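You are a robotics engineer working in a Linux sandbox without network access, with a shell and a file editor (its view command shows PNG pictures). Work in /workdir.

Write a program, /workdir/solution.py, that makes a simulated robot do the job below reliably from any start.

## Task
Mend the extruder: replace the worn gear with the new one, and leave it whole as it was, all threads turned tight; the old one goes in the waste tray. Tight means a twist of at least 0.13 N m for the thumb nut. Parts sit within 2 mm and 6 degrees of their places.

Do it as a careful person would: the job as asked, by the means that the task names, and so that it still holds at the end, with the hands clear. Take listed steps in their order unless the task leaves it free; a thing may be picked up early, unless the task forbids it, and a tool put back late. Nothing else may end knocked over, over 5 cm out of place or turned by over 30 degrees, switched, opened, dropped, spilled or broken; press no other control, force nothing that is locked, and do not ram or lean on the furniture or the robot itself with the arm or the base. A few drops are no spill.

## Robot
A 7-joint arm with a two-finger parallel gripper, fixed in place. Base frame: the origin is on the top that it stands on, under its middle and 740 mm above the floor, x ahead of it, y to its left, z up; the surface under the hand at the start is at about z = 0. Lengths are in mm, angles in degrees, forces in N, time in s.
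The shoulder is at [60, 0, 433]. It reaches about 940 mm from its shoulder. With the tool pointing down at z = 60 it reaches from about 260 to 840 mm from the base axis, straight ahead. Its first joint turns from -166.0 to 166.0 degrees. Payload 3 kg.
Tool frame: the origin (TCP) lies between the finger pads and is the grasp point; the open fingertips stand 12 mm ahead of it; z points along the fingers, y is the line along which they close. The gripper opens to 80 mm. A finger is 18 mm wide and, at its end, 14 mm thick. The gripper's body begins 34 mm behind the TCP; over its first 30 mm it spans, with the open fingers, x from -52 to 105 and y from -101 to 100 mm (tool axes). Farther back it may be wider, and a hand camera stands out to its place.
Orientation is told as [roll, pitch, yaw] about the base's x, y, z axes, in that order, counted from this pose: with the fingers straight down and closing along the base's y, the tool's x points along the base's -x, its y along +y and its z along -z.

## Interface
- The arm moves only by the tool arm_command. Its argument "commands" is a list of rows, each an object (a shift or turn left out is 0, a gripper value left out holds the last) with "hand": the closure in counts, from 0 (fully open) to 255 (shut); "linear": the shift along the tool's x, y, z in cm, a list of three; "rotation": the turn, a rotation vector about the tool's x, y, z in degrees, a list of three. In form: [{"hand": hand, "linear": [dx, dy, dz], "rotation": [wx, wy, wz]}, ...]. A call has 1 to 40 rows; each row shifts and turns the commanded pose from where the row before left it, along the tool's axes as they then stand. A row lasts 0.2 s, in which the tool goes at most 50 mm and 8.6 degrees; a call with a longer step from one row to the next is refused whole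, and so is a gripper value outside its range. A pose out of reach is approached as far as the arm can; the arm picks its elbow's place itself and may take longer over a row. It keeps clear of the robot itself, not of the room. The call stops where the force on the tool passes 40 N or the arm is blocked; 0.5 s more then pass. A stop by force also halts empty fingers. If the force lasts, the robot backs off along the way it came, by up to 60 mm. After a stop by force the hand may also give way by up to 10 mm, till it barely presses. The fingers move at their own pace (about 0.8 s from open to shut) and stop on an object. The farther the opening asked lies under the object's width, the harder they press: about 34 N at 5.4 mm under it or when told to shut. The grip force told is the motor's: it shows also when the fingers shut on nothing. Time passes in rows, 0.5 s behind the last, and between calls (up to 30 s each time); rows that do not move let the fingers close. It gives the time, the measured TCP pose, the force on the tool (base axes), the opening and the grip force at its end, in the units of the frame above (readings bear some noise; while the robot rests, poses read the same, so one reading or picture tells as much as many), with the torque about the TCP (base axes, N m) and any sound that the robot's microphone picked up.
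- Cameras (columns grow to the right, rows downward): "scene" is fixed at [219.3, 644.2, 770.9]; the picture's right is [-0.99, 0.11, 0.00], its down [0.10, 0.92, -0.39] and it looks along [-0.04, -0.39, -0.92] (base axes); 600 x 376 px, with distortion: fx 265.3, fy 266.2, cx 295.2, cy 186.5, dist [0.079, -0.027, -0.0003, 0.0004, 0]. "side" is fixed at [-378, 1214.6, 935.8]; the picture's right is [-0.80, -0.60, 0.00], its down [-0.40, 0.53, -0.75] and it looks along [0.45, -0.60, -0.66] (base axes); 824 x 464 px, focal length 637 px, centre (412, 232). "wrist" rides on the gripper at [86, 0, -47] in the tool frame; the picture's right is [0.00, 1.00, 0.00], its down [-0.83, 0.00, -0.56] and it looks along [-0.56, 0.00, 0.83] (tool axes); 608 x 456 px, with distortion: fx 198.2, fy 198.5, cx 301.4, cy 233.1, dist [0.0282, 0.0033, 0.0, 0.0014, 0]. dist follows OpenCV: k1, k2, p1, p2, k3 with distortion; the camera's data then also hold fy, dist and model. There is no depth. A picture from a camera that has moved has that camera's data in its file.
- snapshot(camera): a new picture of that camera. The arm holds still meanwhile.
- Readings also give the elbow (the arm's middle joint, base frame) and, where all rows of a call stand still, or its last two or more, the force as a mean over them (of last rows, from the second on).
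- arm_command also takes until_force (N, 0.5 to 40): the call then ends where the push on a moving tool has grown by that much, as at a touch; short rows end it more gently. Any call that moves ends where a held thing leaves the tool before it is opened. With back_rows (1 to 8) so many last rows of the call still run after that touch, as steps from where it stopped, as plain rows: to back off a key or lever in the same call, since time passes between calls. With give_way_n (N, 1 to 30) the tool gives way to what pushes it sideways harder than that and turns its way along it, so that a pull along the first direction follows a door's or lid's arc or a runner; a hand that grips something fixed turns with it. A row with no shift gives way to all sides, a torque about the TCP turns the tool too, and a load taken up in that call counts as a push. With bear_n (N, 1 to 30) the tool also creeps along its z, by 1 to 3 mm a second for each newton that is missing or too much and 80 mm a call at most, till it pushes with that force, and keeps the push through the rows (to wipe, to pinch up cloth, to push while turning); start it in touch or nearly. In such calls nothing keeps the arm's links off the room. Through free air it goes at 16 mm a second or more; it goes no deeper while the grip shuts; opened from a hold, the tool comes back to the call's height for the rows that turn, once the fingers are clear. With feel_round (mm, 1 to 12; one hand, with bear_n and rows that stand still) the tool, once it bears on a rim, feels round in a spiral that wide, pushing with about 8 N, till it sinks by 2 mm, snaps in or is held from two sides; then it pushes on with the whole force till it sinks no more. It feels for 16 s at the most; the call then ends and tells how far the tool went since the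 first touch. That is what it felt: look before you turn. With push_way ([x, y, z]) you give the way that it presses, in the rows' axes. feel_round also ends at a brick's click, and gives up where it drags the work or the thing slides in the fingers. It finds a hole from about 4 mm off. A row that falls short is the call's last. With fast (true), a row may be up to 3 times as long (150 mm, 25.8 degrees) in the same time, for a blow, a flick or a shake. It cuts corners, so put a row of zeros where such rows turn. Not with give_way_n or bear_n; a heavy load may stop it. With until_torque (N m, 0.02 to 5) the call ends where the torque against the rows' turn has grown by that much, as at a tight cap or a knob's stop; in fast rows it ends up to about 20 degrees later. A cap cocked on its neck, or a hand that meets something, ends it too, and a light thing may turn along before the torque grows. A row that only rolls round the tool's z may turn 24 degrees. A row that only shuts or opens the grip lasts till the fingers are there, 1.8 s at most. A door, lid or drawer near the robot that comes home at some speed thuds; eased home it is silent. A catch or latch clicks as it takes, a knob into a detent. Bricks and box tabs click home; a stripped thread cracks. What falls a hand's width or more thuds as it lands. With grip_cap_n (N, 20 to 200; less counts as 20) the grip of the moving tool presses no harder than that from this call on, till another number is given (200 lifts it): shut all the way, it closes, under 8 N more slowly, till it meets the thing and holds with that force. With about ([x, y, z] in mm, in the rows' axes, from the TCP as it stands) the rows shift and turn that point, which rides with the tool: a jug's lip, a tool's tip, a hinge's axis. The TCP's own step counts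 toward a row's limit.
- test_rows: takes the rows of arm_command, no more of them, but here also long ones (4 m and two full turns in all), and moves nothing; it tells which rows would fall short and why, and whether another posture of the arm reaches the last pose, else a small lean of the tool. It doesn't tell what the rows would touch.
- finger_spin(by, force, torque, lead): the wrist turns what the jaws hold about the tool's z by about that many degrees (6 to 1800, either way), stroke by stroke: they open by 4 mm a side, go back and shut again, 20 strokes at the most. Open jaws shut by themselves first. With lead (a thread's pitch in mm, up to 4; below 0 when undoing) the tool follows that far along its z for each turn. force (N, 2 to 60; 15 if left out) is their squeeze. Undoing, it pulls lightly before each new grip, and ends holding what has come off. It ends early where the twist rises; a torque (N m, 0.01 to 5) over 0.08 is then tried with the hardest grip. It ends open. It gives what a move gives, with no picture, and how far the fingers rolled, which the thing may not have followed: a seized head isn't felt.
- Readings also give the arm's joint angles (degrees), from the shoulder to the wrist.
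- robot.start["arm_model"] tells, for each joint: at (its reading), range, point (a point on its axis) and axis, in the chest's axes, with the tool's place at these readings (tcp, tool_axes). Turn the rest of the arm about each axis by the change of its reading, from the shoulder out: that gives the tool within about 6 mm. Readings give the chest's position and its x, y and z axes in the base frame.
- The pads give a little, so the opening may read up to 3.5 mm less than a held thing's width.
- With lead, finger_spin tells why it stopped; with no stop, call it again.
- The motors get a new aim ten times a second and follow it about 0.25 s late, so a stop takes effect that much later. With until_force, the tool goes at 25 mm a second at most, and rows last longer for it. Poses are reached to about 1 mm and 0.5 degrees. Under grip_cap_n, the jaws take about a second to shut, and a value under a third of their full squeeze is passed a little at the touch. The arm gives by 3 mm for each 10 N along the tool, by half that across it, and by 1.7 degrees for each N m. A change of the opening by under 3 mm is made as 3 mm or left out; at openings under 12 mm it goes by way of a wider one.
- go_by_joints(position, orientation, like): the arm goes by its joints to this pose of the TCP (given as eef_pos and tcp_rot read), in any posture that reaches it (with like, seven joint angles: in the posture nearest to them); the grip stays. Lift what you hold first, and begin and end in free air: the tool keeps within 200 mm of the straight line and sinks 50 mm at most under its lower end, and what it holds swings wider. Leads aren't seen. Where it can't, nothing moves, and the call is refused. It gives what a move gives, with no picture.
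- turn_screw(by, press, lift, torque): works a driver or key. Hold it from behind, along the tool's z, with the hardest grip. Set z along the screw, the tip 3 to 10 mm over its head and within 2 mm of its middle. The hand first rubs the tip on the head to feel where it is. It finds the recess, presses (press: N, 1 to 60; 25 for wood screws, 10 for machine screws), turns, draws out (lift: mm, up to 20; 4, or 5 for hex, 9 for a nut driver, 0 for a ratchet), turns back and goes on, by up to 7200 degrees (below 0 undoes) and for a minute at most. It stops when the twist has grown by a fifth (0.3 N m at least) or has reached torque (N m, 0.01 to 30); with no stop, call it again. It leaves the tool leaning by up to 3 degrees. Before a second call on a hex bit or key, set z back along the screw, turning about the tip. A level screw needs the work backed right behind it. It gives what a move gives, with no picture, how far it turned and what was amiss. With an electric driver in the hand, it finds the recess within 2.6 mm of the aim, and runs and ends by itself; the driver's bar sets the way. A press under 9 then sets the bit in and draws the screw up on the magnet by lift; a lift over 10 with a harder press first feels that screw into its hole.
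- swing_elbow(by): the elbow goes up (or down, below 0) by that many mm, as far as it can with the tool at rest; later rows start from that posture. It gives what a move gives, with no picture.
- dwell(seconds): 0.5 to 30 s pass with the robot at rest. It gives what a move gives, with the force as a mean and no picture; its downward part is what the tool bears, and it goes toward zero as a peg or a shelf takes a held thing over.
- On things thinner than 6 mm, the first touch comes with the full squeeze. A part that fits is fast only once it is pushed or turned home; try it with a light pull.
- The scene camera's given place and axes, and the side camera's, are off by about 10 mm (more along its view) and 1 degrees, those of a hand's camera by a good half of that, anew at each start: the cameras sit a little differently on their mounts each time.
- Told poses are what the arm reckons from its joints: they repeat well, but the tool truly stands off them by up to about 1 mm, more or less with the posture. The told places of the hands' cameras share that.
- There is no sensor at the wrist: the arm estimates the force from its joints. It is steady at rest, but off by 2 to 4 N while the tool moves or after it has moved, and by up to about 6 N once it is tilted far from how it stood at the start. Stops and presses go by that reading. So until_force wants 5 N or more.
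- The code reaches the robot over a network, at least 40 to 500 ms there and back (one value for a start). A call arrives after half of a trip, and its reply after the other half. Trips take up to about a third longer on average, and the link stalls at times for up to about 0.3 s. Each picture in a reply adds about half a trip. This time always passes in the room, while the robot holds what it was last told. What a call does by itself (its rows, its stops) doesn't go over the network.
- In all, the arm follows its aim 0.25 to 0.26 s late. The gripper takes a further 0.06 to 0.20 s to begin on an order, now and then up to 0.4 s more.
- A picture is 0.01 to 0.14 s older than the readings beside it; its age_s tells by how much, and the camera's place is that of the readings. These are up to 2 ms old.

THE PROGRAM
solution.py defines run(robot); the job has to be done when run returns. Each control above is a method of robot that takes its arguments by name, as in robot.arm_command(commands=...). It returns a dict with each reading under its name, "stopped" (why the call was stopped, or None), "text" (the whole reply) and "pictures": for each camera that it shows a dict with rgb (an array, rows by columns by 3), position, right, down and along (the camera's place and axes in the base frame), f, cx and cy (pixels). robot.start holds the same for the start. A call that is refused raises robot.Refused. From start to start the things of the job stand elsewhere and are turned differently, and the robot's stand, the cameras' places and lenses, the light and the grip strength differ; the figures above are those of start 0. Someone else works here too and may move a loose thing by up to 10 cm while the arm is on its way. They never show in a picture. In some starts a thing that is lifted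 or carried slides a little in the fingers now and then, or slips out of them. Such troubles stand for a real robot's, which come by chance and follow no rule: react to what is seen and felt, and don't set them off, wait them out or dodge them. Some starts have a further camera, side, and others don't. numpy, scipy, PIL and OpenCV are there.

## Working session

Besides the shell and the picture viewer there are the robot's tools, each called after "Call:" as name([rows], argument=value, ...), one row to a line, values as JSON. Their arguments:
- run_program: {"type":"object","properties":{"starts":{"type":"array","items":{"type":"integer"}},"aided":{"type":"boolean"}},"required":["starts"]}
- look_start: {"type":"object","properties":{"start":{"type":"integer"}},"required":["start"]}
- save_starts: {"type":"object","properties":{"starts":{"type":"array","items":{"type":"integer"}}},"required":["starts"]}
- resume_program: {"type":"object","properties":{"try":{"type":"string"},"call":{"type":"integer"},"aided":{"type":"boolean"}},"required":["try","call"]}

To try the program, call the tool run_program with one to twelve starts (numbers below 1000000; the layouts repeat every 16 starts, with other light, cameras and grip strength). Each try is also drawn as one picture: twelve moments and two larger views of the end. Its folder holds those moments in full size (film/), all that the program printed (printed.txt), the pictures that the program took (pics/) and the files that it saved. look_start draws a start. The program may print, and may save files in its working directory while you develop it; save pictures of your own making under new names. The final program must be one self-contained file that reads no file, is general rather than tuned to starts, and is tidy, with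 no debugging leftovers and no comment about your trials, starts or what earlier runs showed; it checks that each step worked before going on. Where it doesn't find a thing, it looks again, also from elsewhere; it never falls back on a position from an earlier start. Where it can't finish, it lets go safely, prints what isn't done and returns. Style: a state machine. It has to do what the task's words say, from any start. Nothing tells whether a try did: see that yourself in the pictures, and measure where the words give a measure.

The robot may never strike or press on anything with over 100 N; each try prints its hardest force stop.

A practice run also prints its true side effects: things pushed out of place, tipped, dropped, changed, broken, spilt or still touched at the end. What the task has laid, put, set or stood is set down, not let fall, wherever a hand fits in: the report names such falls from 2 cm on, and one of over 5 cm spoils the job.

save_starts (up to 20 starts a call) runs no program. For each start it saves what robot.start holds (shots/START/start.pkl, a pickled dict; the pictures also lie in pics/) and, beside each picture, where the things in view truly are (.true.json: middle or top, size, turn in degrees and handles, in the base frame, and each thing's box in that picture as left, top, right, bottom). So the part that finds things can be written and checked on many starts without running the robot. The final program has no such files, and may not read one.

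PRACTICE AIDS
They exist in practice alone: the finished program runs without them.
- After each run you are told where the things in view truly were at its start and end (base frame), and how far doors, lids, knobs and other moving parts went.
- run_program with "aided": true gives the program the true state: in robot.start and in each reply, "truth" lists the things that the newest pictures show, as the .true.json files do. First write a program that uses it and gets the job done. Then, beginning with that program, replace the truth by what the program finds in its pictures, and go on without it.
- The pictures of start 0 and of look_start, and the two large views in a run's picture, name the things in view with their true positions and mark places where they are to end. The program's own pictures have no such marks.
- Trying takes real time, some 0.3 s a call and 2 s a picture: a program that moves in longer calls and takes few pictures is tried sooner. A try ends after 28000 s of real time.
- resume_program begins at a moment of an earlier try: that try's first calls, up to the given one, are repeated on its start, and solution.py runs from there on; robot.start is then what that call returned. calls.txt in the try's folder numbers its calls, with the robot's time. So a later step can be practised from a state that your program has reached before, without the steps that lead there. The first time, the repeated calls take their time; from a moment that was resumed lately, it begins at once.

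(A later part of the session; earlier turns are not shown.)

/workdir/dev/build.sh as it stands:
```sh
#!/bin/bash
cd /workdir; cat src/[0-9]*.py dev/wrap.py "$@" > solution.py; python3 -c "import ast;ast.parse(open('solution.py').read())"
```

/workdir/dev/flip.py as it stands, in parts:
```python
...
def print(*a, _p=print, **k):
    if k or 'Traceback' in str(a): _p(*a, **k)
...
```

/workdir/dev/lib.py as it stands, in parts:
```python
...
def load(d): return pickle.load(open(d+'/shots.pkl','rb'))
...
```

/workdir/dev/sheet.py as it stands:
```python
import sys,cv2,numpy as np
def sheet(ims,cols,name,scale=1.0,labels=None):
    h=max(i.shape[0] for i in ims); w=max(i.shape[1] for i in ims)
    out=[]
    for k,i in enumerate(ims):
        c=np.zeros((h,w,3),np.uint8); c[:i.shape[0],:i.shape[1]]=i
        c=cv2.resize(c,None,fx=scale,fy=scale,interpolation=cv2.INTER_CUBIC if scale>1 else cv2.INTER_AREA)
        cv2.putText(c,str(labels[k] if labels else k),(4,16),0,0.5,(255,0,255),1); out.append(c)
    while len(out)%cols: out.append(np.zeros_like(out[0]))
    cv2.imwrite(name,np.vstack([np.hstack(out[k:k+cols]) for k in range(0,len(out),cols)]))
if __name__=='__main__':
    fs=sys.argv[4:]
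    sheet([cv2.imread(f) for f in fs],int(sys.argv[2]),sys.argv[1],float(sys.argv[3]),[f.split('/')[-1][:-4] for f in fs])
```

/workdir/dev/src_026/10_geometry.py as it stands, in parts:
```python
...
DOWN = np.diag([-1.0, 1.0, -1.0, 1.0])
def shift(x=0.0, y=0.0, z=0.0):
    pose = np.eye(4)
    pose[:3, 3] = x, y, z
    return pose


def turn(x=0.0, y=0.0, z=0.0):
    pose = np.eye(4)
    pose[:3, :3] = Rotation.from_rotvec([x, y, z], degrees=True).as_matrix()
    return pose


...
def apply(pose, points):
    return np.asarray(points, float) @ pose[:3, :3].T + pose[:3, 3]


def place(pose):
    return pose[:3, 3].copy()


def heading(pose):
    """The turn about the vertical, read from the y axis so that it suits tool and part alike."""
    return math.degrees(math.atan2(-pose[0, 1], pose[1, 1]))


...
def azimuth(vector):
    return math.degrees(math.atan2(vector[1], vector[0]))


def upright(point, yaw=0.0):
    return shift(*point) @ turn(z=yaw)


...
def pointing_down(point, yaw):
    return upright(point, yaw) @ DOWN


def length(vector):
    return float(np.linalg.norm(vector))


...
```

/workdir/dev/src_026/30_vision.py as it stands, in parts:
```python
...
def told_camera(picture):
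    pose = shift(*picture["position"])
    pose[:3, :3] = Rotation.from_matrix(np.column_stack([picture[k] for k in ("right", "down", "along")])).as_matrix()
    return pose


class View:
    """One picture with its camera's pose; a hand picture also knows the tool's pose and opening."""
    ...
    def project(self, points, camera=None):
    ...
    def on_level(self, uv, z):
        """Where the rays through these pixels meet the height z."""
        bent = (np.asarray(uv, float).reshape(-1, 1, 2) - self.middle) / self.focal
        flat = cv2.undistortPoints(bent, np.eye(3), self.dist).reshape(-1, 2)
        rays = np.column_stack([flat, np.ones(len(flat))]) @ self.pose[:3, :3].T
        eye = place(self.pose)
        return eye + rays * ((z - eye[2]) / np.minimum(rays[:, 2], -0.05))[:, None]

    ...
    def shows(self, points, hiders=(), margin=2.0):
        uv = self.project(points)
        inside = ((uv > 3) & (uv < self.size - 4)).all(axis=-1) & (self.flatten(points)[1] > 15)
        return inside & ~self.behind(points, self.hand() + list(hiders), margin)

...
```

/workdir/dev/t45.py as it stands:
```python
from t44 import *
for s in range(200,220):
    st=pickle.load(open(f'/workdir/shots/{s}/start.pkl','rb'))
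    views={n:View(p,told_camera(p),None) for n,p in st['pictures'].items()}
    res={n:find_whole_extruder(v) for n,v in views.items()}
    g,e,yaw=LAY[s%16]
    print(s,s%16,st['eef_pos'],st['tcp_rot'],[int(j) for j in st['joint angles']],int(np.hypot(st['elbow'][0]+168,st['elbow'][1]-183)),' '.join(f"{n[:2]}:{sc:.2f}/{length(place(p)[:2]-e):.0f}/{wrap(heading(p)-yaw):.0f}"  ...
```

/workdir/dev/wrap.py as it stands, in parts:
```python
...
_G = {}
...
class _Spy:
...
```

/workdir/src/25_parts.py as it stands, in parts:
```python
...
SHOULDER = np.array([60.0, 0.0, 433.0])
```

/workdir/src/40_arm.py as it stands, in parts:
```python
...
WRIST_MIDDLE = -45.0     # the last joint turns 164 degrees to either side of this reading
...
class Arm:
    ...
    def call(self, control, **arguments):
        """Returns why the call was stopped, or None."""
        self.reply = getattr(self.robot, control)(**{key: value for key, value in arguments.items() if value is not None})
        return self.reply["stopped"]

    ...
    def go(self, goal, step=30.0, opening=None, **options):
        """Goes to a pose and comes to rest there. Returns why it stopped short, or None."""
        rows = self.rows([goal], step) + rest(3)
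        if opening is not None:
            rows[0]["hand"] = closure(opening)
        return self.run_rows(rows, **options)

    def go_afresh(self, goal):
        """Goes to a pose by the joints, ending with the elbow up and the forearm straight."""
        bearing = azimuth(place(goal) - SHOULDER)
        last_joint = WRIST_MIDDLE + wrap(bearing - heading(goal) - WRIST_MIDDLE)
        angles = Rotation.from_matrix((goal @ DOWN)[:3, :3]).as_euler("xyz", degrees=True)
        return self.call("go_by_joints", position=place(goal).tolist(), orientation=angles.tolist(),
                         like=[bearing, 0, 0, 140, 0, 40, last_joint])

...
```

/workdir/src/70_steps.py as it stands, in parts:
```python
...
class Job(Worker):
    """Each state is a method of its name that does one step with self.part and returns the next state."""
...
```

Call:
save_starts(starts=[110,220,221,222,223,224,225,226,227,228,229,230,231,232,233,234,235,236,237,238])

```text
shots/110: start.pkl, pics/000_scene.true.json, pics/000_wrist.true.json, pics/000_side.true.json
shots/220: start.pkl, pics/000_scene.true.json, pics/000_wrist.true.json, pics/000_side.true.json
shots/221: start.pkl, pics/000_scene.true.json, pics/000_wrist.true.json, pics/000_side.true.json
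shots/222: start.pkl, pics/000_scene.true.json, pics/000_wrist.true.json, pics/000_side.true.json
shots/223: start.pkl, pics/000_scene.true.json, pics/000_wrist.true.json, pics/000_side.true.json
shots/224: start.pkl, pics/000_scene.true.json, pics/000_wrist.true.json, pics/000_side.true.json
shots/225: start.pkl, pics/000_scene.true.json, pics/000_wrist.true.json, pics/000_side.true.json
shots/226: start.pkl, pics/000_scene.true.json, pics/000_wrist.true.json, pics/000_side.true.json
shots/227: start.pkl, pics/000_scene.true.json, pics/000_wrist.true.json, pics/000_side.true.json
shots/228: start.pkl, pics/000_scene.true.json, pics/000_wrist.true.json, pics/000_side.true.json
shots/229: start.pkl, pics/000_scene.true.json, pics/000_wrist.true.json, pics/000_side.true.json
shots/230: start.pkl, pics/000_scene.true.json, pics/000_wrist.true.json, pics/000_side.true.json
shots/231: start.pkl, pics/000_scene.true.json, pics/000_wrist.true.json, pics/000_side.true.json
shots/232: start.pkl, pics/000_scene.true.json, pics/000_wrist.true.json, pics/000_side.true.json
shots/233: start.pkl, pics/000_scene.true.json, pics/000_wrist.true.json, pics/000_side.true.json
shots/234: start.pkl, pics/000_scene.true.json, pics/000_wrist.true.json, pics/000_side.true.json
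shots/235: start.pkl, pics/000_scene.true.json, pics/000_wrist.true.json, pics/000_side.true.json
shots/236: start.pkl, pics/000_scene.true.json, pics/000_wrist.true.json, pics/000_side.true.json
shots/237: start.pkl, pics/000_scene.true.json, pics/000_wrist.true.json, pics/000_side.true.json
shots/238: start.pkl, pics/000_scene.true.json, pics/000_wrist.true.json, pics/000_side.true.json
```

```bash
cd /workdir/dev; sed -i 's/for s in range(200,220)/for s in [110,*range(220,239)]/' t45.py; timeout 550 python3 t45.py
```

```text
110 14 [-161.0, 347.4, 330.9] [0.0, 0.0, 0.0] [22, 64, 104, 145, -63, 76, -191] 452 sc:0.80/6/-0 wr:0.91/4/0 si:0.91/19/-2
220 12 [451.0, -178.7, 314.9] [0.0, 0.0, 0.0] [23, -14, -49, 148, -16, 42, -12] 340 sc:0.87/8/0 wr:0.82/11/0 si:0.91/21/-1
221 13 [-158.1, 533.0, 316.6] [0.0, 0.0, 0.0] [128, 13, -17, 120, 5, 47, 108] 162 sc:0.94/16/1 wr:0.78/20/-2 si:0.89/26/-1
222 14 [328.9, 385.2, 359.4] [0.0, 0.0, 0.0] [51, -7, 3, 139, 0, 48, 54] 289 sc:0.81/19/0 wr:0.45/30/-159 si:0.86/4/-0
223 15 [293.4, 297.7, 335.8] [0.0, 0.0, 0.0] [49, -21, 2, 156, 1, 44, 50] 289 sc:0.92/4/0 wr:0.91/9/0 si:0.86/15/0
224 0 [150.8, 535.9, 358.5] [0.0, 0.0, 0.0] [79, 4, 0, 124, 0, 51, 80] 258 sc:0.83/7/-1 wr:0.85/8/-1 si:0.86/26/0
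225 1 [325.6, 421.2, 302.9] [0.0, 0.0, 0.0] [57, 2, 0, 136, 0, 41, 57] 297 sc:0.78/13/1 wr:0.89/3/1 si:0.89/16/2
226 2 [252.3, 460.7, 271.7] [0.0, 0.0, 0.0] [67, 6, 0, 137, 0, 36, 67] 283 sc:0.83/20/-0 wr:0.95/3/0 si:0.89/28/1
227 3 [472.5, 300.2, 344.7] [0.0, 0.0, 0.0] [35, 0, 0, 132, 0, 47, 36] 324 sc:0.65/23/1 wr:0.40/225/-41 si:0.86/18/1
228 4 [420.0, 241.4, 336.7] [-0.1, 0.0, 0.2] [31, -11, 2, 147, 0, 44, 33] 295 sc:0.89/7/0 wr:0.67/9/4 si:0.89/12/-1
229 5 [424.3, -137.9, 286.8] [0.0, -0.1, 0.0] [-19, -12, 0, 157, 0, 35, -20] 303 sc:0.83/16/1 wr:0.80/16/-0 si:0.88/16/1
230 6 [67.7, 429.9, 273.3] [0.0, 0.0, 0.1] [72, -4, 16, 150, 2, 33, 87] 253 sc:0.82/13/0 wr:0.91/3/-0 si:0.87/10/-1
231 7 [468.2, 188.7, 335.7] [0.0, 0.0, 0.0] [21, -8, 3, 144, 0, 44, 24] 306 sc:0.91/16/-0 wr:0.40/120/-148 si:0.85/7/-1
232 8 [493.6, 158.1, 286.6] [0.0, 0.0, 0.0] [19, -1, 0, 144, 0, 37, 20] 338 sc:0.83/17/-1 wr:0.46/215/-170 si:0.89/3/-1
233 9 [184.3, 409.0, 322.4] [0.1, 0.0, 0.0] [71, -11, 1, 148, 0, 42, 72] 284 sc:0.92/13/0 wr:0.90/6/0 si:0.87/10/0
234 10 [491.8, 267.7, 306.5] [0.0, 0.0, 0.1] [31, 3, 0, 134, 0, 42, 31] 339 sc:0.94/11/1 wr:0.41/174/-41 si:0.89/16/-1
235 11 [504.6, 235.6, 322.5] [0.0, 0.0, -0.1] [28, 1, 0, 134, 0, 44, 28] 337 sc:0.94/17/1 wr:0.43/266/148 si:0.86/4/-1
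236 12 [472.1, 186.5, 306.1] [0.0, 0.0, 0.0] [21, -5, 2, 145, 0, 39, 24] 319 sc:0.87/5/0 wr:0.90/13/0 si:0.88/23/-1
237 13 [260.6, 431.3, 280.4] [0.0, 0.0, 0.0] [64, 1, 1, 141, 0, 36, 65] 284 sc:0.97/3/-1 wr:0.92/8/-1 si:0.86/4/0
238 14 [321.4, 358.1, 333.4] [0.0, 0.0, 0.0] [51, -9, 2, 145, 0, 44, 53] 290 sc:0.92/10/0 wr:0.45/33/-159 si:0.86/13/-1
```

```bash
cd /workdir; cat > dev/hook.py <<'E'

def run(robot):
    job = _G['job'] = Job(_Spy(robot)); arm = job.arm
    def show(t): print(t, arm.reply['eef_pos'], arm.reply['joint angles'], arm.reply['elbow'], arm.reply['stopped'], {k: v for k, v in arm.reply.items() if 'lean' in k or 'press' in k})
    show('start')
    way = (place(arm.tool) - SHOULDER)[:2]
    for bearing in (110, 100, 90):
        if bearing > azimuth(way): continue
        spot = apply(upright((60, 0, 0), bearing), (max(length(way), 420), 0, max(place(arm.tool)[2], 280)))
        arm.go(pointing_down(spot, heading(arm.tool))); show(f'rows {bearing}')
    try: arm.go_afresh(pointing_down(place(arm.tool), azimuth(place(arm.tool) - SHOULDER) - WRIST_MIDDLE)); show('afresh')
    except robot.Refused as e: print(e)
    for k in range(3):
        arm.go(pointing_down((100, 475, 200), 90 * k)); show('work')
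E
bash dev/build.sh dev/hook.py
```

```text
(no output)
```

Call:
run_program(starts=[110,219], aided=true)

```text
start 110: the program ran to its end; ended at 23 s after 7 calls; force stops 0; side effects: none; picture: runs/031_start110/film.png
truly, at the start (base frame, mm): new gear middle [45.0, 305.0, 11.0], turned 1.0 degrees; gear cover middle [134.0, 475.0, 91.0], turned -90.0 degrees; thumb nut middle [134.0, 541.0, 102.0], turned -90.0 degrees; thumb nut middle [134.0, 409.0, 102.0], turned -90.0 degrees; feed knob middle [134.0, 459.0, 105.0], turned -90.0 degrees; worn gear middle [134.0, 493.0, 75.0], turned -82.0 degrees; scrap top [164.0, 725.0, 4.0], turned -90.0 degrees; geared extruder middle [129.0, 475.0, 53.0], turned -90.0 degrees
truly, at the end (base frame, mm): new gear middle [45.0, 305.0, 11.0], turned 1.0 degrees; gear cover middle [134.0, 475.0, 91.0], turned -90.0 degrees; thumb nut middle [134.0, 541.0, 102.0], turned -90.0 degrees; thumb nut middle [134.0, 409.0, 102.0], turned -90.0 degrees; feed knob middle [134.0, 459.0, 105.0], turned -90.0 degrees; worn gear middle [134.0, 493.0, 75.0], turned -82.0 degrees; scrap top [164.0, 725.0, 4.0], turned -90.0 degrees; geared extruder middle [129.0, 475.0, 53.0], turned -90.0 degrees; leaflet middle [355.0, 352.0, 133.0], turned -84.0 degrees; waste tray middle [164.0, 725.0, 13.0], turned -90.0 degrees
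start [-161.0, 347.4, 330.9] [22.4, 64.2, 104.8, 145.5, -63.3, 76.8, -191.9] [284.1, 178.8, 590.0] None {}
rows 110 [-83.8, 394.2, 331.0] [12.3, 67.0, 104.0, 143.8, -65.3, 79.4, -203.4] [320.1, 137.9, 574.9] None {}
rows 100 [-12.7, 413.9, 330.7] [7.3, 84.7, 105.2, 142.6, -74.7, 94.9, -208.8] [360.1, 119.1, 484.1] None {}
rows 90 [9.2, 414.8, 331.6] [8.3, 98.7, 107.7, 142.4, -81.3, 107.7, -208.9] [361.0, 123.1, 410.0] None {}
afresh [9.2, 414.8, 331.8] [94.7, -13.7, 2.3, 150.0, 0.8, 43.7, -45.4] [56.0, 5.1, 759.9] None {}
work [99.8, 475.1, 200.0] [87.7, 13.4, -2.3, 141.9, 1.8, 24.8, 83.8] [70.1, 153.2, 721.0] None {}
work [99.8, 475.5, 200.3] [71.3, 13.7, 12.9, 141.8, -7.3, 25.0, 0.4] [92.1, 151.0, 721.0] None {}
work [99.6, 475.3, 200.4] [57.4, 15.0, 25.8, 141.5, -15.8, 25.8, -83.4] [113.2, 149.1, 719.0] None {}

start 219: the program ran to its end; ended at 7 s after 7 calls; force stops 0; side effects: none; picture: runs/031_start219/film.png
truly, at the start (base frame, mm): new gear middle [142.0, 385.0, 11.0], turned -154.0 degrees; gear cover middle [284.0, 475.0, 91.0], turned -90.0 degrees; thumb nut middle [284.0, 541.0, 102.0], turned -90.0 degrees; thumb nut middle [284.0, 409.0, 102.0], turned -90.0 degrees; feed knob middle [284.0, 459.0, 105.0], turned -90.0 degrees; worn gear middle [284.0, 493.0, 75.0], turned -82.0 degrees; scrap top [314.0, 725.0, 4.0], turned -90.0 degrees
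truly, at the end (base frame, mm): new gear middle [142.0, 385.0, 11.0], turned -154.0 degrees; gear cover middle [284.0, 475.0, 91.0], turned -90.0 degrees; thumb nut middle [284.0, 541.0, 102.0], turned -90.0 degrees; thumb nut middle [284.0, 409.0, 102.0], turned -90.0 degrees; feed knob middle [284.0, 459.0, 105.0], turned -90.0 degrees; worn gear middle [284.0, 493.0, 75.0], turned -82.0 degrees; scrap top [314.0, 725.0, 4.0], turned -90.0 degrees; geared extruder middle [279.0, 475.0, 53.0], turned -90.0 degrees
start [-95.5, 322.0, 275.2] [48.3, -47.9, 75.5, 158.2, 59.7, 56.3, 73.9] [-145.8, -111.9, 660.1] None {}
rows 110 [-83.4, 394.8, 280.0] [25.7, -68.6, 83.9, 145.4, 72.7, 75.8, 61.3] [-238.0, -51.9, 557.0] None {}
rows 100 [-59.9, 400.7, 280.0] [20.9, -82.4, 82.6, 145.1, 79.7, 88.0, 55.4] [-261.1, -35.1, 485.1] None {}
rows 90 [-60.1, 400.7, 280.0] [20.9, -82.4, 82.6, 145.1, 79.7, 88.0, 55.5] [-261.1, -35.1, 485.1] None {}
it found no way there; nothing moved
work [-59.4, 401.4, 279.8] [20.7, -82.4, 82.6, 145.0, 79.7, 88.0, 55.4] [-260.9, -34.2, 485.1] None {}
work [-59.3, 401.4, 279.8] [20.7, -82.4, 82.6, 145.0, 79.7, 88.0, 55.4] [-260.9, -34.2, 485.1] None {}
work [-59.3, 401.4, 279.8] [20.7, -82.4, 82.6, 145.0, 79.7, 88.0, 55.4] [-260.9, -34.2, 485.1] None {}
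```

```bash
cd /workdir; cat > dev/hook.py <<'E'

def run(robot):
    job = _G['job'] = Job(_Spy(robot)); arm = job.arm
    def show(t): print(t, arm.reply['eef_pos'], arm.reply['joint angles'], arm.reply['elbow'], arm.reply['time_s'], arm.reply['stopped'], {k: v for k, v in arm.reply.items() if 'lean' in k or 'press' in k})
    show('start')
    for bearing in (105, 95, 85, 70, 50):
        spot = apply(upright((60, 0, 0), bearing), (430, 0, 330))
        try: arm.go_afresh(pointing_down(spot, bearing - WRIST_MIDDLE)); show(f'afresh {bearing}'); break
        except robot.Refused as e: print(bearing, e)
    for k in range(3):
        arm.go(pointing_down((100, 475, 200), 90 * k)); show('work')
E
bash dev/build.sh dev/hook.py
```

```text
(no output)
```

Call:
run_program(starts=[110,219,221], aided=true)

```text
start 110: the program ran to its end; ended at 17 s after 4 calls; force stops 0; side effects: none; picture: runs/032_start110/film.png
truly, at the start (base frame, mm): new gear middle [45.0, 305.0, 11.0], turned 1.0 degrees; gear cover middle [134.0, 475.0, 91.0], turned -90.0 degrees; thumb nut middle [134.0, 541.0, 102.0], turned -90.0 degrees; thumb nut middle [134.0, 409.0, 102.0], turned -90.0 degrees; feed knob middle [134.0, 459.0, 105.0], turned -90.0 degrees; worn gear middle [134.0, 493.0, 75.0], turned -82.0 degrees; scrap top [164.0, 725.0, 4.0], turned -90.0 degrees; geared extruder middle [129.0, 475.0, 53.0], turned -90.0 degrees
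truly, at the end (base frame, mm): new gear middle [45.0, 305.0, 11.0], turned 1.0 degrees; gear cover middle [134.0, 475.0, 91.0], turned -90.0 degrees; thumb nut middle [134.0, 541.0, 102.0], turned -90.0 degrees; thumb nut middle [134.0, 409.0, 102.0], turned -90.0 degrees; feed knob middle [134.0, 459.0, 105.0], turned -90.0 degrees; worn gear middle [134.0, 493.0, 75.0], turned -82.0 degrees; scrap top [164.0, 725.0, 4.0], turned -90.0 degrees; geared extruder middle [129.0, 475.0, 53.0], turned -90.0 degrees; leaflet middle [355.0, 352.0, 133.0], turned -84.0 degrees; waste tray middle [164.0, 725.0, 13.0], turned -90.0 degrees
start [-161.0, 347.4, 330.9] [22.4, 64.2, 104.8, 145.5, -63.3, 76.8, -191.9] [284.1, 178.8, 590.0] 0.0 None {}
afresh 105 [-51.2, 415.1, 330.4] [101.8, -11.5, 3.1, 148.0, 1.1, 43.5, -46.0] [52.1, 15.9, 758.9] 4.6 None {}
work [100.2, 475.1, 199.3] [91.8, 13.5, -6.1, 141.8, 3.3, 24.9, 82.7] [63.9, 153.8, 721.1] 9.7 None {}
work [100.1, 474.6, 200.7] [75.2, 13.4, 9.2, 142.0, -5.6, 24.9, -0.5] [86.0, 151.0, 722.0] 13.4 None {}
work [100.2, 475.1, 199.7] [60.4, 14.7, 22.8, 141.8, -13.5, 25.1, -85.0] [108.0, 148.9, 718.9] 17.1 None {}

start 219: the program ran to its end; ended at 4 s after 8 calls; force stops 0; side effects: none; picture: runs/032_start219/film.png
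truly, at the start (base frame, mm): new gear middle [142.0, 385.0, 11.0], turned -154.0 degrees; gear cover middle [284.0, 475.0, 91.0], turned -90.0 degrees; thumb nut middle [284.0, 541.0, 102.0], turned -90.0 degrees; thumb nut middle [284.0, 409.0, 102.0], turned -90.0 degrees; feed knob middle [284.0, 459.0, 105.0], turned -90.0 degrees; worn gear middle [284.0, 493.0, 75.0], turned -82.0 degrees; scrap top [314.0, 725.0, 4.0], turned -90.0 degrees
truly, at the end (base frame, mm): new gear middle [142.0, 385.0, 11.0], turned -154.0 degrees; gear cover middle [284.0, 475.0, 91.0], turned -90.0 degrees; thumb nut middle [284.0, 541.0, 102.0], turned -90.0 degrees; thumb nut middle [284.0, 409.0, 102.0], turned -90.0 degrees; feed knob middle [284.0, 459.0, 105.0], turned -90.0 degrees; worn gear middle [284.0, 493.0, 75.0], turned -82.0 degrees; scrap top [314.0, 725.0, 4.0], turned -90.0 degrees; geared extruder middle [279.0, 475.0, 53.0], turned -90.0 degrees
start [-95.5, 322.0, 275.2] [48.3, -47.9, 75.5, 158.2, 59.7, 56.3, 73.9] [-145.8, -111.9, 660.1] 0.0 None {}
105 it found no way there; nothing moved
95 it found no way there; nothing moved
85 it found no way there; nothing moved
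70 it found no way there; nothing moved
50 it found no way there; nothing moved
work [-36.3, 368.0, 253.1] [24.5, -84.0, 85.6, 152.2, 83.4, 86.8, 52.3] [-259.2, -55.0, 472.0] 2.5 None {}
work [-36.3, 368.0, 253.0] [24.6, -84.0, 85.6, 152.2, 83.4, 86.7, 52.3] [-258.9, -56.0, 472.1] 3.4 None {}
work [-36.4, 368.0, 253.0] [24.6, -84.0, 85.6, 152.2, 83.4, 86.7, 52.3] [-258.9, -56.0, 472.1] 4.2 None {}

start 221: the program ran to its end; ended at 17 s after 4 calls; force stops 0; side effects: none; picture: runs/032_start221/film.png
truly, at the start (base frame, mm): new gear middle [15.0, 309.0, 11.0], turned -81.0 degrees; gear cover middle [184.0, 525.0, 91.0], turned -90.0 degrees; thumb nut middle [184.0, 591.0, 102.0], turned -90.0 degrees; thumb nut middle [184.0, 459.0, 102.0], turned -90.0 degrees; feed knob middle [184.0, 509.0, 105.0], turned -90.0 degrees; worn gear middle [184.0, 543.0, 75.0], turned -82.0 degrees; scrap top [214.0, 775.0, 4.0], turned -90.0 degrees; geared extruder middle [179.0, 525.0, 53.0], turned -90.0 degrees
truly, at the end (base frame, mm): new gear middle [15.0, 309.0, 11.0], turned -81.0 degrees; gear cover middle [184.0, 525.0, 91.0], turned -90.0 degrees; thumb nut middle [184.0, 591.0, 102.0], turned -90.0 degrees; thumb nut middle [184.0, 459.0, 102.0], turned -90.0 degrees; feed knob middle [184.0, 509.0, 105.0], turned -90.0 degrees; worn gear middle [184.0, 543.0, 75.0], turned -82.0 degrees; scrap top [214.0, 775.0, 4.0], turned -90.0 degrees; geared extruder middle [179.0, 525.0, 53.0], turned -90.0 degrees; leaflet middle [419.0, 467.0, 133.0], turned -85.0 degrees; waste tray middle [214.0, 775.0, 13.0], turned -90.0 degrees
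start [-158.1, 533.0, 316.6] [128.7, 13.2, -17.0, 120.0, 5.2, 47.5, 108.7] [-14.2, 131.1, 722.9] 0.0 None {}
afresh 105 [-51.4, 415.9, 329.6] [103.4, -11.3, 1.6, 147.9, 0.6, 43.5, -45.5] [53.0, 18.0, 759.0] 4.5 None {}
work [100.5, 473.9, 201.2] [92.4, 13.2, -6.8, 142.2, 3.3, 24.7, 82.8] [62.8, 152.0, 722.0] 9.6 None {}
work [99.3, 475.9, 200.1] [75.7, 13.6, 8.9, 141.8, -5.1, 24.7, -0.8] [85.9, 151.9, 721.0] 13.3 None {}
work [100.3, 475.2, 199.4] [60.7, 14.8, 22.6, 141.5, -13.0, 25.5, -85.8] [108.1, 150.1, 719.0] 17.1 None {}
```

```bash
cd /workdir; cat > dev/hook.py <<'E'

def run(robot):
    job = _G['job'] = Job(_Spy(robot)); arm = job.arm
    def show(t): print(t, arm.reply['eef_pos'], arm.reply['joint angles'], arm.reply['elbow'], arm.reply['time_s'], arm.reply['stopped'], {k: v for k, v in arm.reply.items() if 'lean' in k or 'press' in k or 'elbow' in k and k != 'elbow'})
    show('start')
    for k in range(2):
        try: arm.call('swing_elbow', by=300); show('swing'); print(arm.reply['text'][:300])
        except robot.Refused as e: print(e)
        spot = apply(upright((60, 0, 0), 100 - 15 * k), (430, 0, 330))
        arm.go(pointing_down(spot, heading(arm.tool))); show('rows')
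    for k in range(3):
        arm.go(pointing_down((100, 475, 200), 90 * k)); show('work')
E
bash dev/build.sh dev/hook.py
```

```text
(no output)
```

Call:
run_program(starts=[110,219], aided=true)

```text
start 110: the program ran to its end; ended at 25 s after 8 calls; force stops 0; side effects: none; picture: runs/033_start110/film.png
truly, at the start (base frame, mm): new gear middle [45.0, 305.0, 11.0], turned 1.0 degrees; gear cover middle [134.0, 475.0, 91.0], turned -90.0 degrees; thumb nut middle [134.0, 541.0, 102.0], turned -90.0 degrees; thumb nut middle [134.0, 409.0, 102.0], turned -90.0 degrees; feed knob middle [134.0, 459.0, 105.0], turned -90.0 degrees; worn gear middle [134.0, 493.0, 75.0], turned -82.0 degrees; scrap top [164.0, 725.0, 4.0], turned -90.0 degrees; geared extruder middle [129.0, 475.0, 53.0], turned -90.0 degrees
truly, at the end (base frame, mm): new gear middle [45.0, 305.0, 11.0], turned 1.0 degrees; gear cover middle [134.0, 475.0, 91.0], turned -90.0 degrees; thumb nut middle [134.0, 541.0, 102.0], turned -90.0 degrees; thumb nut middle [134.0, 409.0, 102.0], turned -90.0 degrees; feed knob middle [134.0, 459.0, 105.0], turned -90.0 degrees; worn gear middle [134.0, 493.0, 75.0], turned -82.0 degrees; scrap top [164.0, 725.0, 4.0], turned -90.0 degrees; geared extruder middle [129.0, 475.0, 53.0], turned -90.0 degrees; leaflet middle [355.0, 352.0, 133.0], turned -84.0 degrees; waste tray middle [164.0, 725.0, 13.0], turned -90.0 degrees
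start [-161.0, 347.4, 330.9] [22.4, 64.2, 104.8, 145.5, -63.3, 76.8, -191.9] [284.1, 178.8, 590.0] 0.0 None {}
swing [-161.0, 347.5, 330.8] [9.8, 36.6, 112.0, 148.4, -42.1, 55.5, -206.3] [208.0, 103.1, 704.9] 1.5 None {}
time_s: 1.5
eef_pos: [-161.0, 347.5, 330.8]
tcp_rot: [0.0, 0.0, 0.0]
wrist_force: [0.1, 0.1, -0.7]
torque: [-0.21, -0.19, 0.08]
grip_width: 80.1
finger_force: 0.0
joint angles: [9.8, 36.6, 112.0, 148.4, -42.1, 55.5, -206.3]
elbow: [208.0, 103.1, 704.9]
out of reach, approached as far as the arm can:
rows [-14.4, 422.8, 331.2] [-45.2, 14.2, 144.7, 147.8, -11.7, 44.6, 108.7] [102.0, 25.1, 756.1] 12.5 None {}
swing [-14.4, 422.8, 331.2] [-45.2, 14.2, 144.7, 147.8, -11.7, 44.6, 108.7] [102.0, 25.1, 756.1] 13.5 None {}
time_s: 13.5
eef_pos: [-14.4, 422.8, 331.2]
tcp_rot: [-0.1, -0.1, 0.0]
wrist_force: [-1.1, 0.3, -0.9]
torque: [-0.23, -0.04, 0.1]
grip_width: 80.1
finger_force: 0.0
joint angles: [-45.2, 14.2, 144.7, 147.8, -11.7, 44.6, 108.7]
elbow: [102.0, 25.1, 756.1]
out of reach, approached as far as the arm ca
rows [97.3, 428.5, 329.9] [-51.9, 15.5, 136.3, 147.6, -15.4, 44.9, 96.4] [122.1, 14.0, 752.8] 15.6 None {}
work [99.9, 475.6, 199.4] [-52.7, -18.0, 141.1, 140.8, 25.7, 27.3, 66.7] [5.1, 158.0, 714.0] 17.9 None {}
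work [100.1, 475.4, 200.1] [-55.4, -17.2, 143.6, 141.0, 22.5, 26.9, -20.8] [10.9, 157.1, 715.0] 21.6 None {}
work [100.2, 475.6, 200.2] [-56.0, -17.0, 144.2, 141.1, 22.3, 26.7, -110.7] [12.1, 156.9, 716.1] 25.4 None {}

start 219: the program ran to its end; ended at 7 s after 7 calls; force stops 0; side effects: none; picture: runs/033_start219/film.png
truly, at the start (base frame, mm): new gear middle [142.0, 385.0, 11.0], turned -154.0 degrees; gear cover middle [284.0, 475.0, 91.0], turned -90.0 degrees; thumb nut middle [284.0, 541.0, 102.0], turned -90.0 degrees; thumb nut middle [284.0, 409.0, 102.0], turned -90.0 degrees; feed knob middle [284.0, 459.0, 105.0], turned -90.0 degrees; worn gear middle [284.0, 493.0, 75.0], turned -82.0 degrees; scrap top [314.0, 725.0, 4.0], turned -90.0 degrees
truly, at the end (base frame, mm): new gear middle [142.0, 385.0, 11.0], turned -154.0 degrees; gear cover middle [284.0, 475.0, 91.0], turned -90.0 degrees; thumb nut middle [284.0, 541.0, 102.0], turned -90.0 degrees; thumb nut middle [284.0, 409.0, 102.0], turned -90.0 degrees; feed knob middle [284.0, 459.0, 105.0], turned -90.0 degrees; worn gear middle [284.0, 493.0, 75.0], turned -82.0 degrees; scrap top [314.0, 725.0, 4.0], turned -90.0 degrees; geared extruder middle [279.0, 475.0, 53.0], turned -90.0 degrees
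start [-95.5, 322.0, 275.2] [48.3, -47.9, 75.5, 158.2, 59.7, 56.3, 73.9] [-145.8, -111.9, 660.1] 0.0 None {}
swing [-95.3, 322.0, 275.2] [48.3, -47.9, 75.5, 158.2, 59.7, 56.3, 73.9] [-145.9, -111.0, 660.0] 0.9 None {}
time_s: 0.9
eef_pos: [-95.3, 322.0, 275.2]
tcp_rot: [0.0, 0.0, 0.0]
wrist_force: [0.0, 0.0, 0.0]
torque: [-0.01, 0.0, -0.01]
grip_width: 80.1
finger_force: 0.1
joint angles: [48.3, -47.9, 75.5, 158.2, 59.7, 56.3, 73.9]
elbow: [-145.9, -111.0, 660.0]
out of reach, approached as far as the arm can: ro
rows [-46.6, 384.0, 308.3] [21.8, -85.7, 77.1, 147.5, 76.9, 93.3, 53.5] [-260.9, -42.0, 475.1] 3.3 None {}
swing [-46.7, 383.8, 308.2] [21.9, -85.7, 77.1, 147.5, 76.9, 93.2, 53.5] [-260.9, -42.0, 475.1] 4.2 None {}
time_s: 4.2
eef_pos: [-46.7, 383.8, 308.2]
tcp_rot: [0.1, 0.0, 0.0]
wrist_force: [-0.3, -1.5, -0.4]
torque: [0.12, -0.24, 0.07]
grip_width: 80.1
finger_force: 0.0
joint angles: [21.9, -85.7, 77.1, 147.5, 76.9, 93.2, 53.5]
elbow: [-260.9, -42.0, 475.1]
out of reach, approached as far as the arm can: 
rows [-46.7, 383.8, 308.2] [21.9, -85.7, 77.1, 147.5, 76.9, 93.2, 53.5] [-260.9, -42.0, 475.1] 5.0 None {}
work [-46.7, 383.8, 308.2] [21.9, -85.7, 77.1, 147.5, 76.9, 93.2, 53.5] [-260.9, -42.0, 475.1] 5.8 None {}
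work [-46.7, 383.8, 308.2] [21.9, -85.7, 77.1, 147.5, 76.9, 93.2, 53.5] [-260.9, -42.0, 475.1] 6.6 None {}
work [-46.7, 383.8, 308.2] [21.9, -85.7, 77.1, 147.5, 76.9, 93.2, 53.5] [-260.9, -42.0, 475.1] 7.4 None {}
```

```bash
cd /workdir; python3 - <<'E'
import cv2,numpy as np,glob
a=[cv2.imread(f'shots/{s}/pics/000_{c}.png') for s in (219,110) for c in ('scene','side')]
a=[cv2.resize(x,(640,380)) for x in a]
cv2.imwrite('v/a.png',np.vstack([np.hstack(a[:2]),np.hstack(a[2:])]))
E
grep -v '^==' runs/033_start219/log.txt | cut -c1-400 | head
```

```text
#1 swi 0 300 t1 p -95.3 322.0 275.2 r 0.0 0.0 0.0 F 0.0 0.0 0.0 Tz -0.01 w 80.1 0.1 J 48 -47 75 59 56 E 294  {'out of reach, approached as far as the arm can': 'row 1'} 
#2 arm 8 t3 p -46.6 384.0 308.3 r 0.0 0.1 0.1 F -0.1 -1.5 -0.4 Tz 0.06 w 80.1 0.0 J 21 -85 77 76 93 E 243  {'out of reach, approached as far as the arm can': "row 4 (row 4: the arm would meet the robot's body; short by 27.0 mm and 0.0 degrees)"} extruder[(279,475,53,-90,0)]
#3 swi 0 300 t4 p -46.7 383.8 308.2 r 0.1 0.0 0.0 F -0.3 -1.5 -0.4 Tz 0.07 w 80.1 0.0 J 21 -85 77 76 93 E 243  {'out of reach, approached as far as the arm can': 'row 1'} 
#4 arm 9 t5 p -46.7 383.8 308.2 r 0.1 0.0 0.0 F -0.3 -1.4 -0.3 Tz 0.06 w 80.1 0.0 J 21 -85 77 76 93 E 243  {'out of reach, approached as far as the arm can': "row 1 (row 1: the arm would meet the robot's body; short by 25.0 mm and 0.0 degrees)"} 
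#5 arm 10 t6 p -46.7 383.8 308.2 r 0.1 0.1 0.0 F -0.2 -1.3 -0.3 Tz 0.06 w 80.1 0.0 J 21 -85 77 76 93 E 243  {'out of reach, approached as far as the arm can': "row 1 (row 1: the arm would meet the robot's body; short by 29.0 mm and 0.0 degrees)"} 
#6 arm 15 t7 p -46.7 383.8 308.2 r 0.1 0.1 0.0 F -0.2 -1.4 -0.3 Tz 0.07 w 80.1 0.1 J 21 -85 77 76 93 E 243  {'out of reach, approached as far as the arm can': "row 1 (row 1: the arm would meet the robot's body; short by 17.0 mm and 8.0 degrees)"} 
#7 arm 26 t7 p -46.7 383.8 308.2 r 0.1 0.0 0.0 F -0.2 -1.4 -0.3 Tz 0.07 w 80.1 0.0 J 21 -85 77 76 93 E 243  {'out of reach, approached as far as the arm can': "row 1 (row 1: the arm would meet the robot's body; short by 9.0 mm and 8.0 degrees)"} 
```

View /workdir/v/a.png

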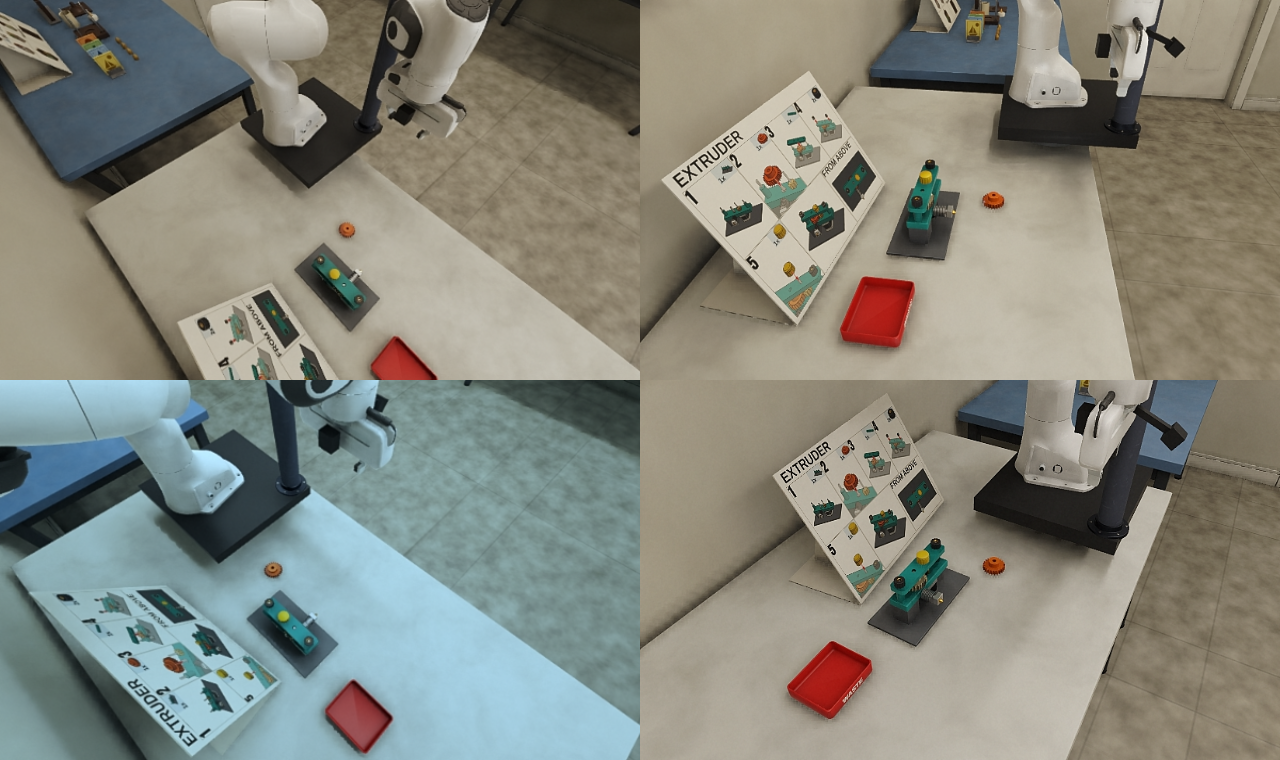

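```bash
cd /workdir/dev; cat > fk.py <<'E'
from lib import *
def model(s):
    st=pickle.load(open(f'/workdir/shots/{s}/start.pkl','rb')); return st
def fk(st,q):
    m=st['arm_model']; T=shift(*st['chest position']); pts=[]
    for at,p,a,qq in zip(m['at'],m['point'],m['axis'],q):
        pts.append(apply(T,p)); T=T@shift(*p)@turn(*np.array(a)*(qq-at))@shift(*-np.array(p))
    return np.array(pts+[apply(T,m['tcp'])])
if __name__=='__main__':
    st=model(219)
    for q in (st['joint angles'],[20.9, -82.4, 82.6, 145.1, 79.7, 88.0, 55.4],[24.5, -84.0, 85.6, 152.2, 83.4, 86.8, 52.3],[21.8, -85.7, 77.1, 147.5, 76.9, 93.3, 53.5]): print(fk(st,q)[3:].round().tolist())
    st=model(110)
    for q in (st['joint angles'],[9.8, 36.6, 112.0, 148.4, -42.1, 55.5, -206.3]): print(fk(st,q)[3:].round().tolist())
E
python3 fk.py
```

```text
[[-146.0, -112.0, 660.0], [-119.0, 238.0, 483.0], [-119.0, 238.0, 483.0], [-95.0, 322.0, 376.0], [-95.0, 322.0, 276.0]]
[[-260.0, -35.0, 486.0], [-110.0, 328.0, 487.0], [-110.0, 328.0, 487.0], [-60.0, 400.0, 380.0], [-60.0, 400.0, 280.0]]
[[-259.0, -55.0, 473.0], [-89.0, 298.0, 460.0], [-89.0, 298.0, 460.0], [-36.0, 368.0, 353.0], [-36.0, 368.0, 253.0]]
[[-261.0, -42.0, 475.0], [-98.0, 313.0, 516.0], [-98.0, 313.0, 516.0], [-46.0, 384.0, 409.0], [-46.0, 384.0, 309.0]]
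[[284.0, 179.0, 590.0], [-75.0, 329.0, 538.0], [-75.0, 329.0, 538.0], [-161.0, 347.0, 431.0], [-161.0, 347.0, 331.0]]
[[208.0, 103.0, 705.0], [-82.0, 309.0, 538.0], [-82.0, 309.0, 538.0], [-161.0, 348.0, 431.0], [-161.0, 348.0, 331.0]]
```

```bash
cd /workdir/dev; cat > t42.py <<'E'
from lib import *
def v_(s,cam):
    st=pickle.load(open(f'/workdir/shots/{s}/start.pkl','rb')); p=st['pictures'][cam]; return View(p,told_camera(p))
for s,cam,uv in ((219,'scene',(368,128)),(219,'side',(482,128)),(110,'scene',(292,107)),(110,'side',(468,148))):
    v=v_(s,cam); uv=np.array(uv)*v.size/[640,380]; print(s,cam,v.on_level(uv,108))
# pictures in which the pole's upper part shows
best=[]
for s in [*range(16),110,*range(200,239)]:
    for cam in ('scene','side'):
        v=v_(s,cam); P=np.array([[-168,183,z] for z in range(100,1300,100)],float); best.append((int(v.shows(P).sum()),s,cam))
best.sort(reverse=True); print(best[:6]); ims=[]
for n,s,cam in best[:4]:
    v=v_(s,cam); im=np.clip(v.rgb[...,::-1]*170,0,255).astype(np.uint8); k=640/im.shape[1]; im=cv2.resize(im,None,fx=k,fy=k)
    for z in range(100,1300,100):
        uv=v.project(np.array([-168,183,z],float))*k; cv2.putText(im,str(z//100),tuple(int(a) for a in uv),0,0.4,(0,0,255))
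    ims.append(cv2.resize(im,(640,380)))
cv2.imwrite('/workdir/v/a.png',np.vstack([np.hstack(ims[:2]),np.hstack(ims[2:])]))
E
python3 t42.py
```

```text
219 scene [[-120.88  200.04  108.  ]]
219 side [[-173.53  168.49  108.  ]]
110 scene [[-157.    192.89  108.  ]]
110 side [[-165.4   160.42  108.  ]]
[(8, 6, 'scene'), (7, 213, 'scene'), (6, 238, 'side'), (6, 208, 'side'), (5, 231, 'side'), (5, 230, 'side')]
```

View /workdir/v/a.png

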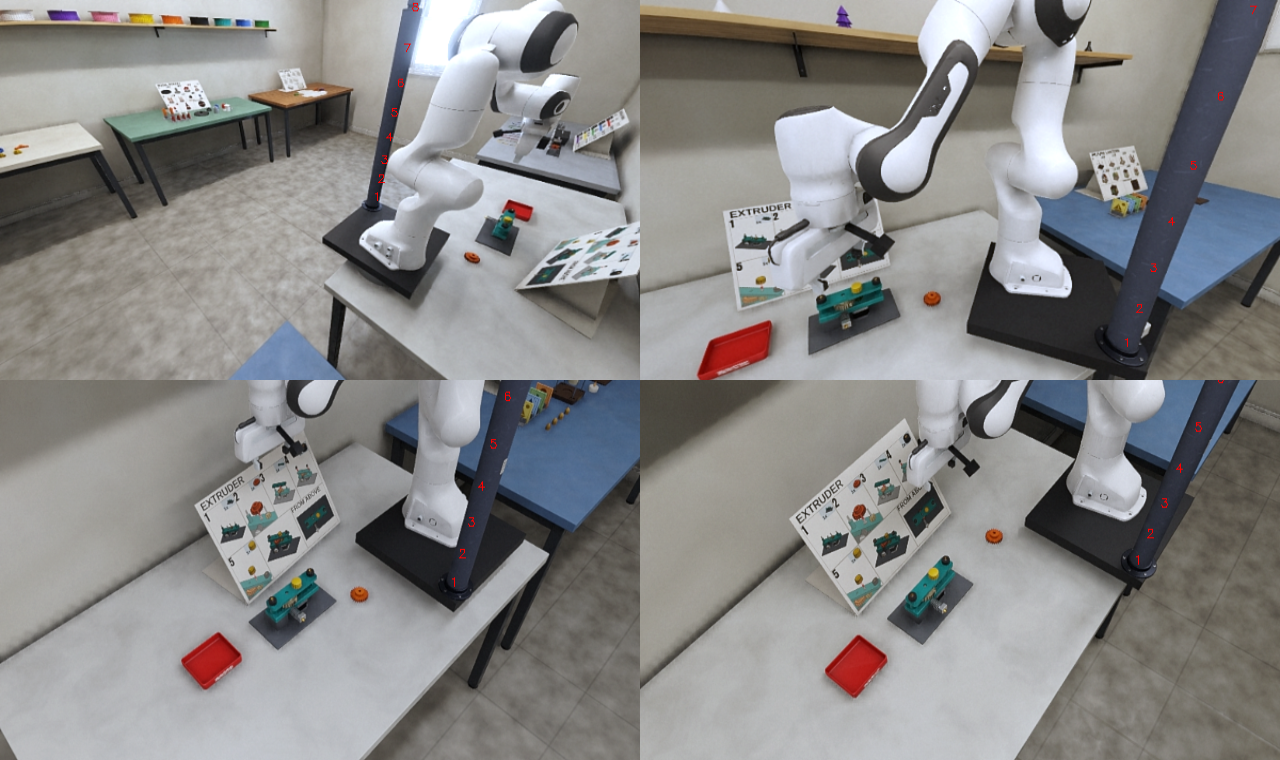

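```bash
cd /workdir; ls runs/033_start219/film | head -20; python3 - <<'E'
import cv2,numpy as np,glob
f=sorted(glob.glob('runs/033_start219/film/*'))
a=[cv2.resize(cv2.imread(x),(640,400)) for x in (f[0],f[-1],f[-2],f[-3])]
cv2.imwrite('v/a.png',np.vstack([np.hstack(a[:2]),np.hstack(a[2:])]))
E
```

```text
00_0s.png
01_0s.png
02_0s.png
03_5s.png
04_5s.png
05_5s.png
06_5s.png
07_5s.png
08_5s.png
09_7s.png
10_7s.png
11_7s.png
```

View /workdir/v/a.png

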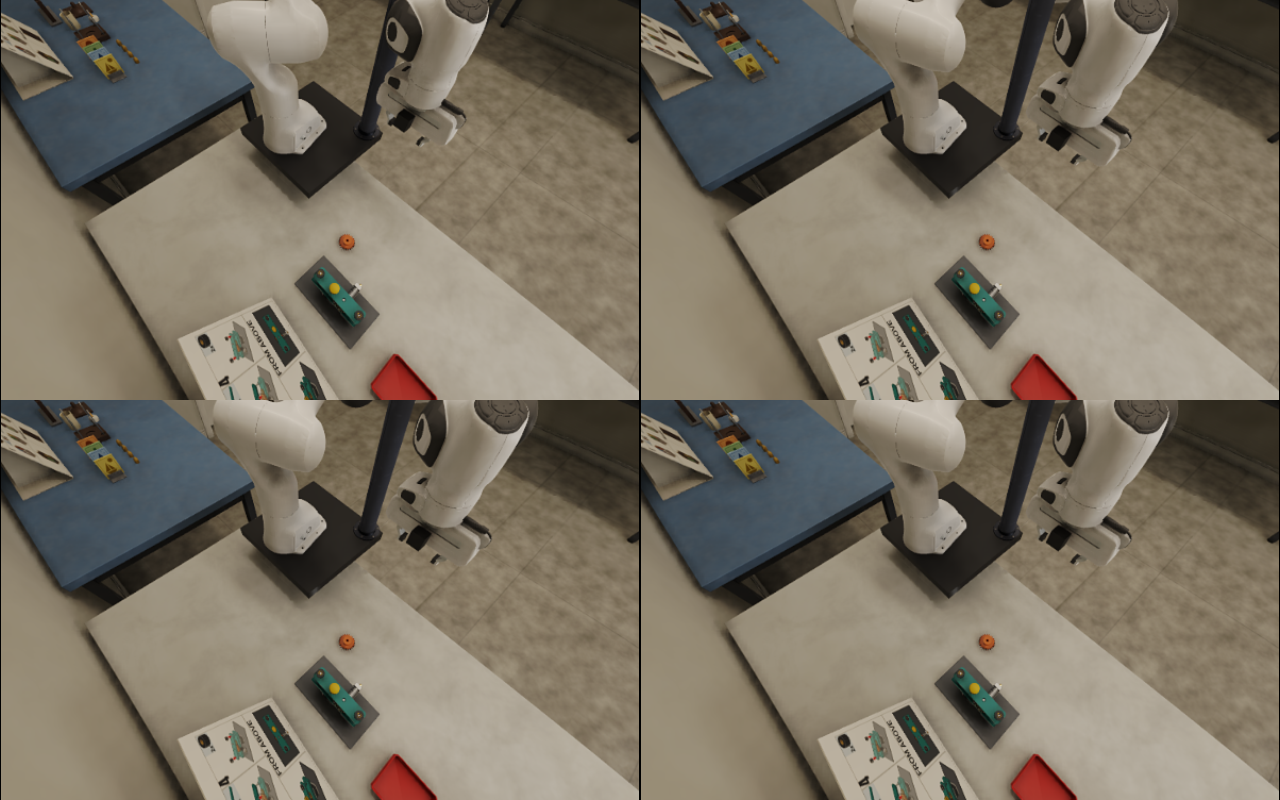

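```bash
cd /workdir; cat > dev/hook.py <<'E'

def run(robot):
    job = _G['job'] = Job(_Spy(robot)); arm = job.arm
    def show(t): print(t, arm.reply['eef_pos'], arm.reply['joint angles'], arm.reply['elbow'], arm.reply['time_s'], arm.reply['stopped'], {k: v for k, v in arm.reply.items() if 'lean' in k or 'press' in k or 'elbow' in k and k != 'elbow'})
    def tool_at(joints):
        model = robot.start['arm_model']; pose = shift(*robot.start['chest position'])
        for at, point, axis, angle in zip(model['at'], np.array(model['point']), np.array(model['axis']), joints):
            pose = pose @ shift(*point) @ turn(*axis * (angle - at)) @ shift(*-point)
        tool = shift(*model['tcp']); tool[:3, :3] = np.array(model['tool_axes']).T
        return pose @ tool
    show('start')
    q = np.array(arm.reply['joint angles'])
    for change in ({3: 110, 5: 0}, {3: 60, 5: 0}, {1: -12, 3: 35}, {0: 75, 2: 0, 4: 0, 6: -45}, {3: 85}, {3: 145, 5: 45}):
        for k, v in change.items(): q[k] = v
        goal = tool_at(q)
        angles = Rotation.from_matrix((goal @ DOWN)[:3, :3]).as_euler("xyz", degrees=True)
        try: arm.call('go_by_joints', position=place(goal).tolist(), orientation=angles.tolist(), like=q.tolist()); show(str(change)); robot.snapshot(camera='side')
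        except robot.Refused as e: print(change, place(goal), e)
    for k in range(3):
        arm.go(pointing_down((100, 475, 200), 90 * k)); show('work')
E
bash dev/build.sh dev/hook.py
```

```text
(no output)
```

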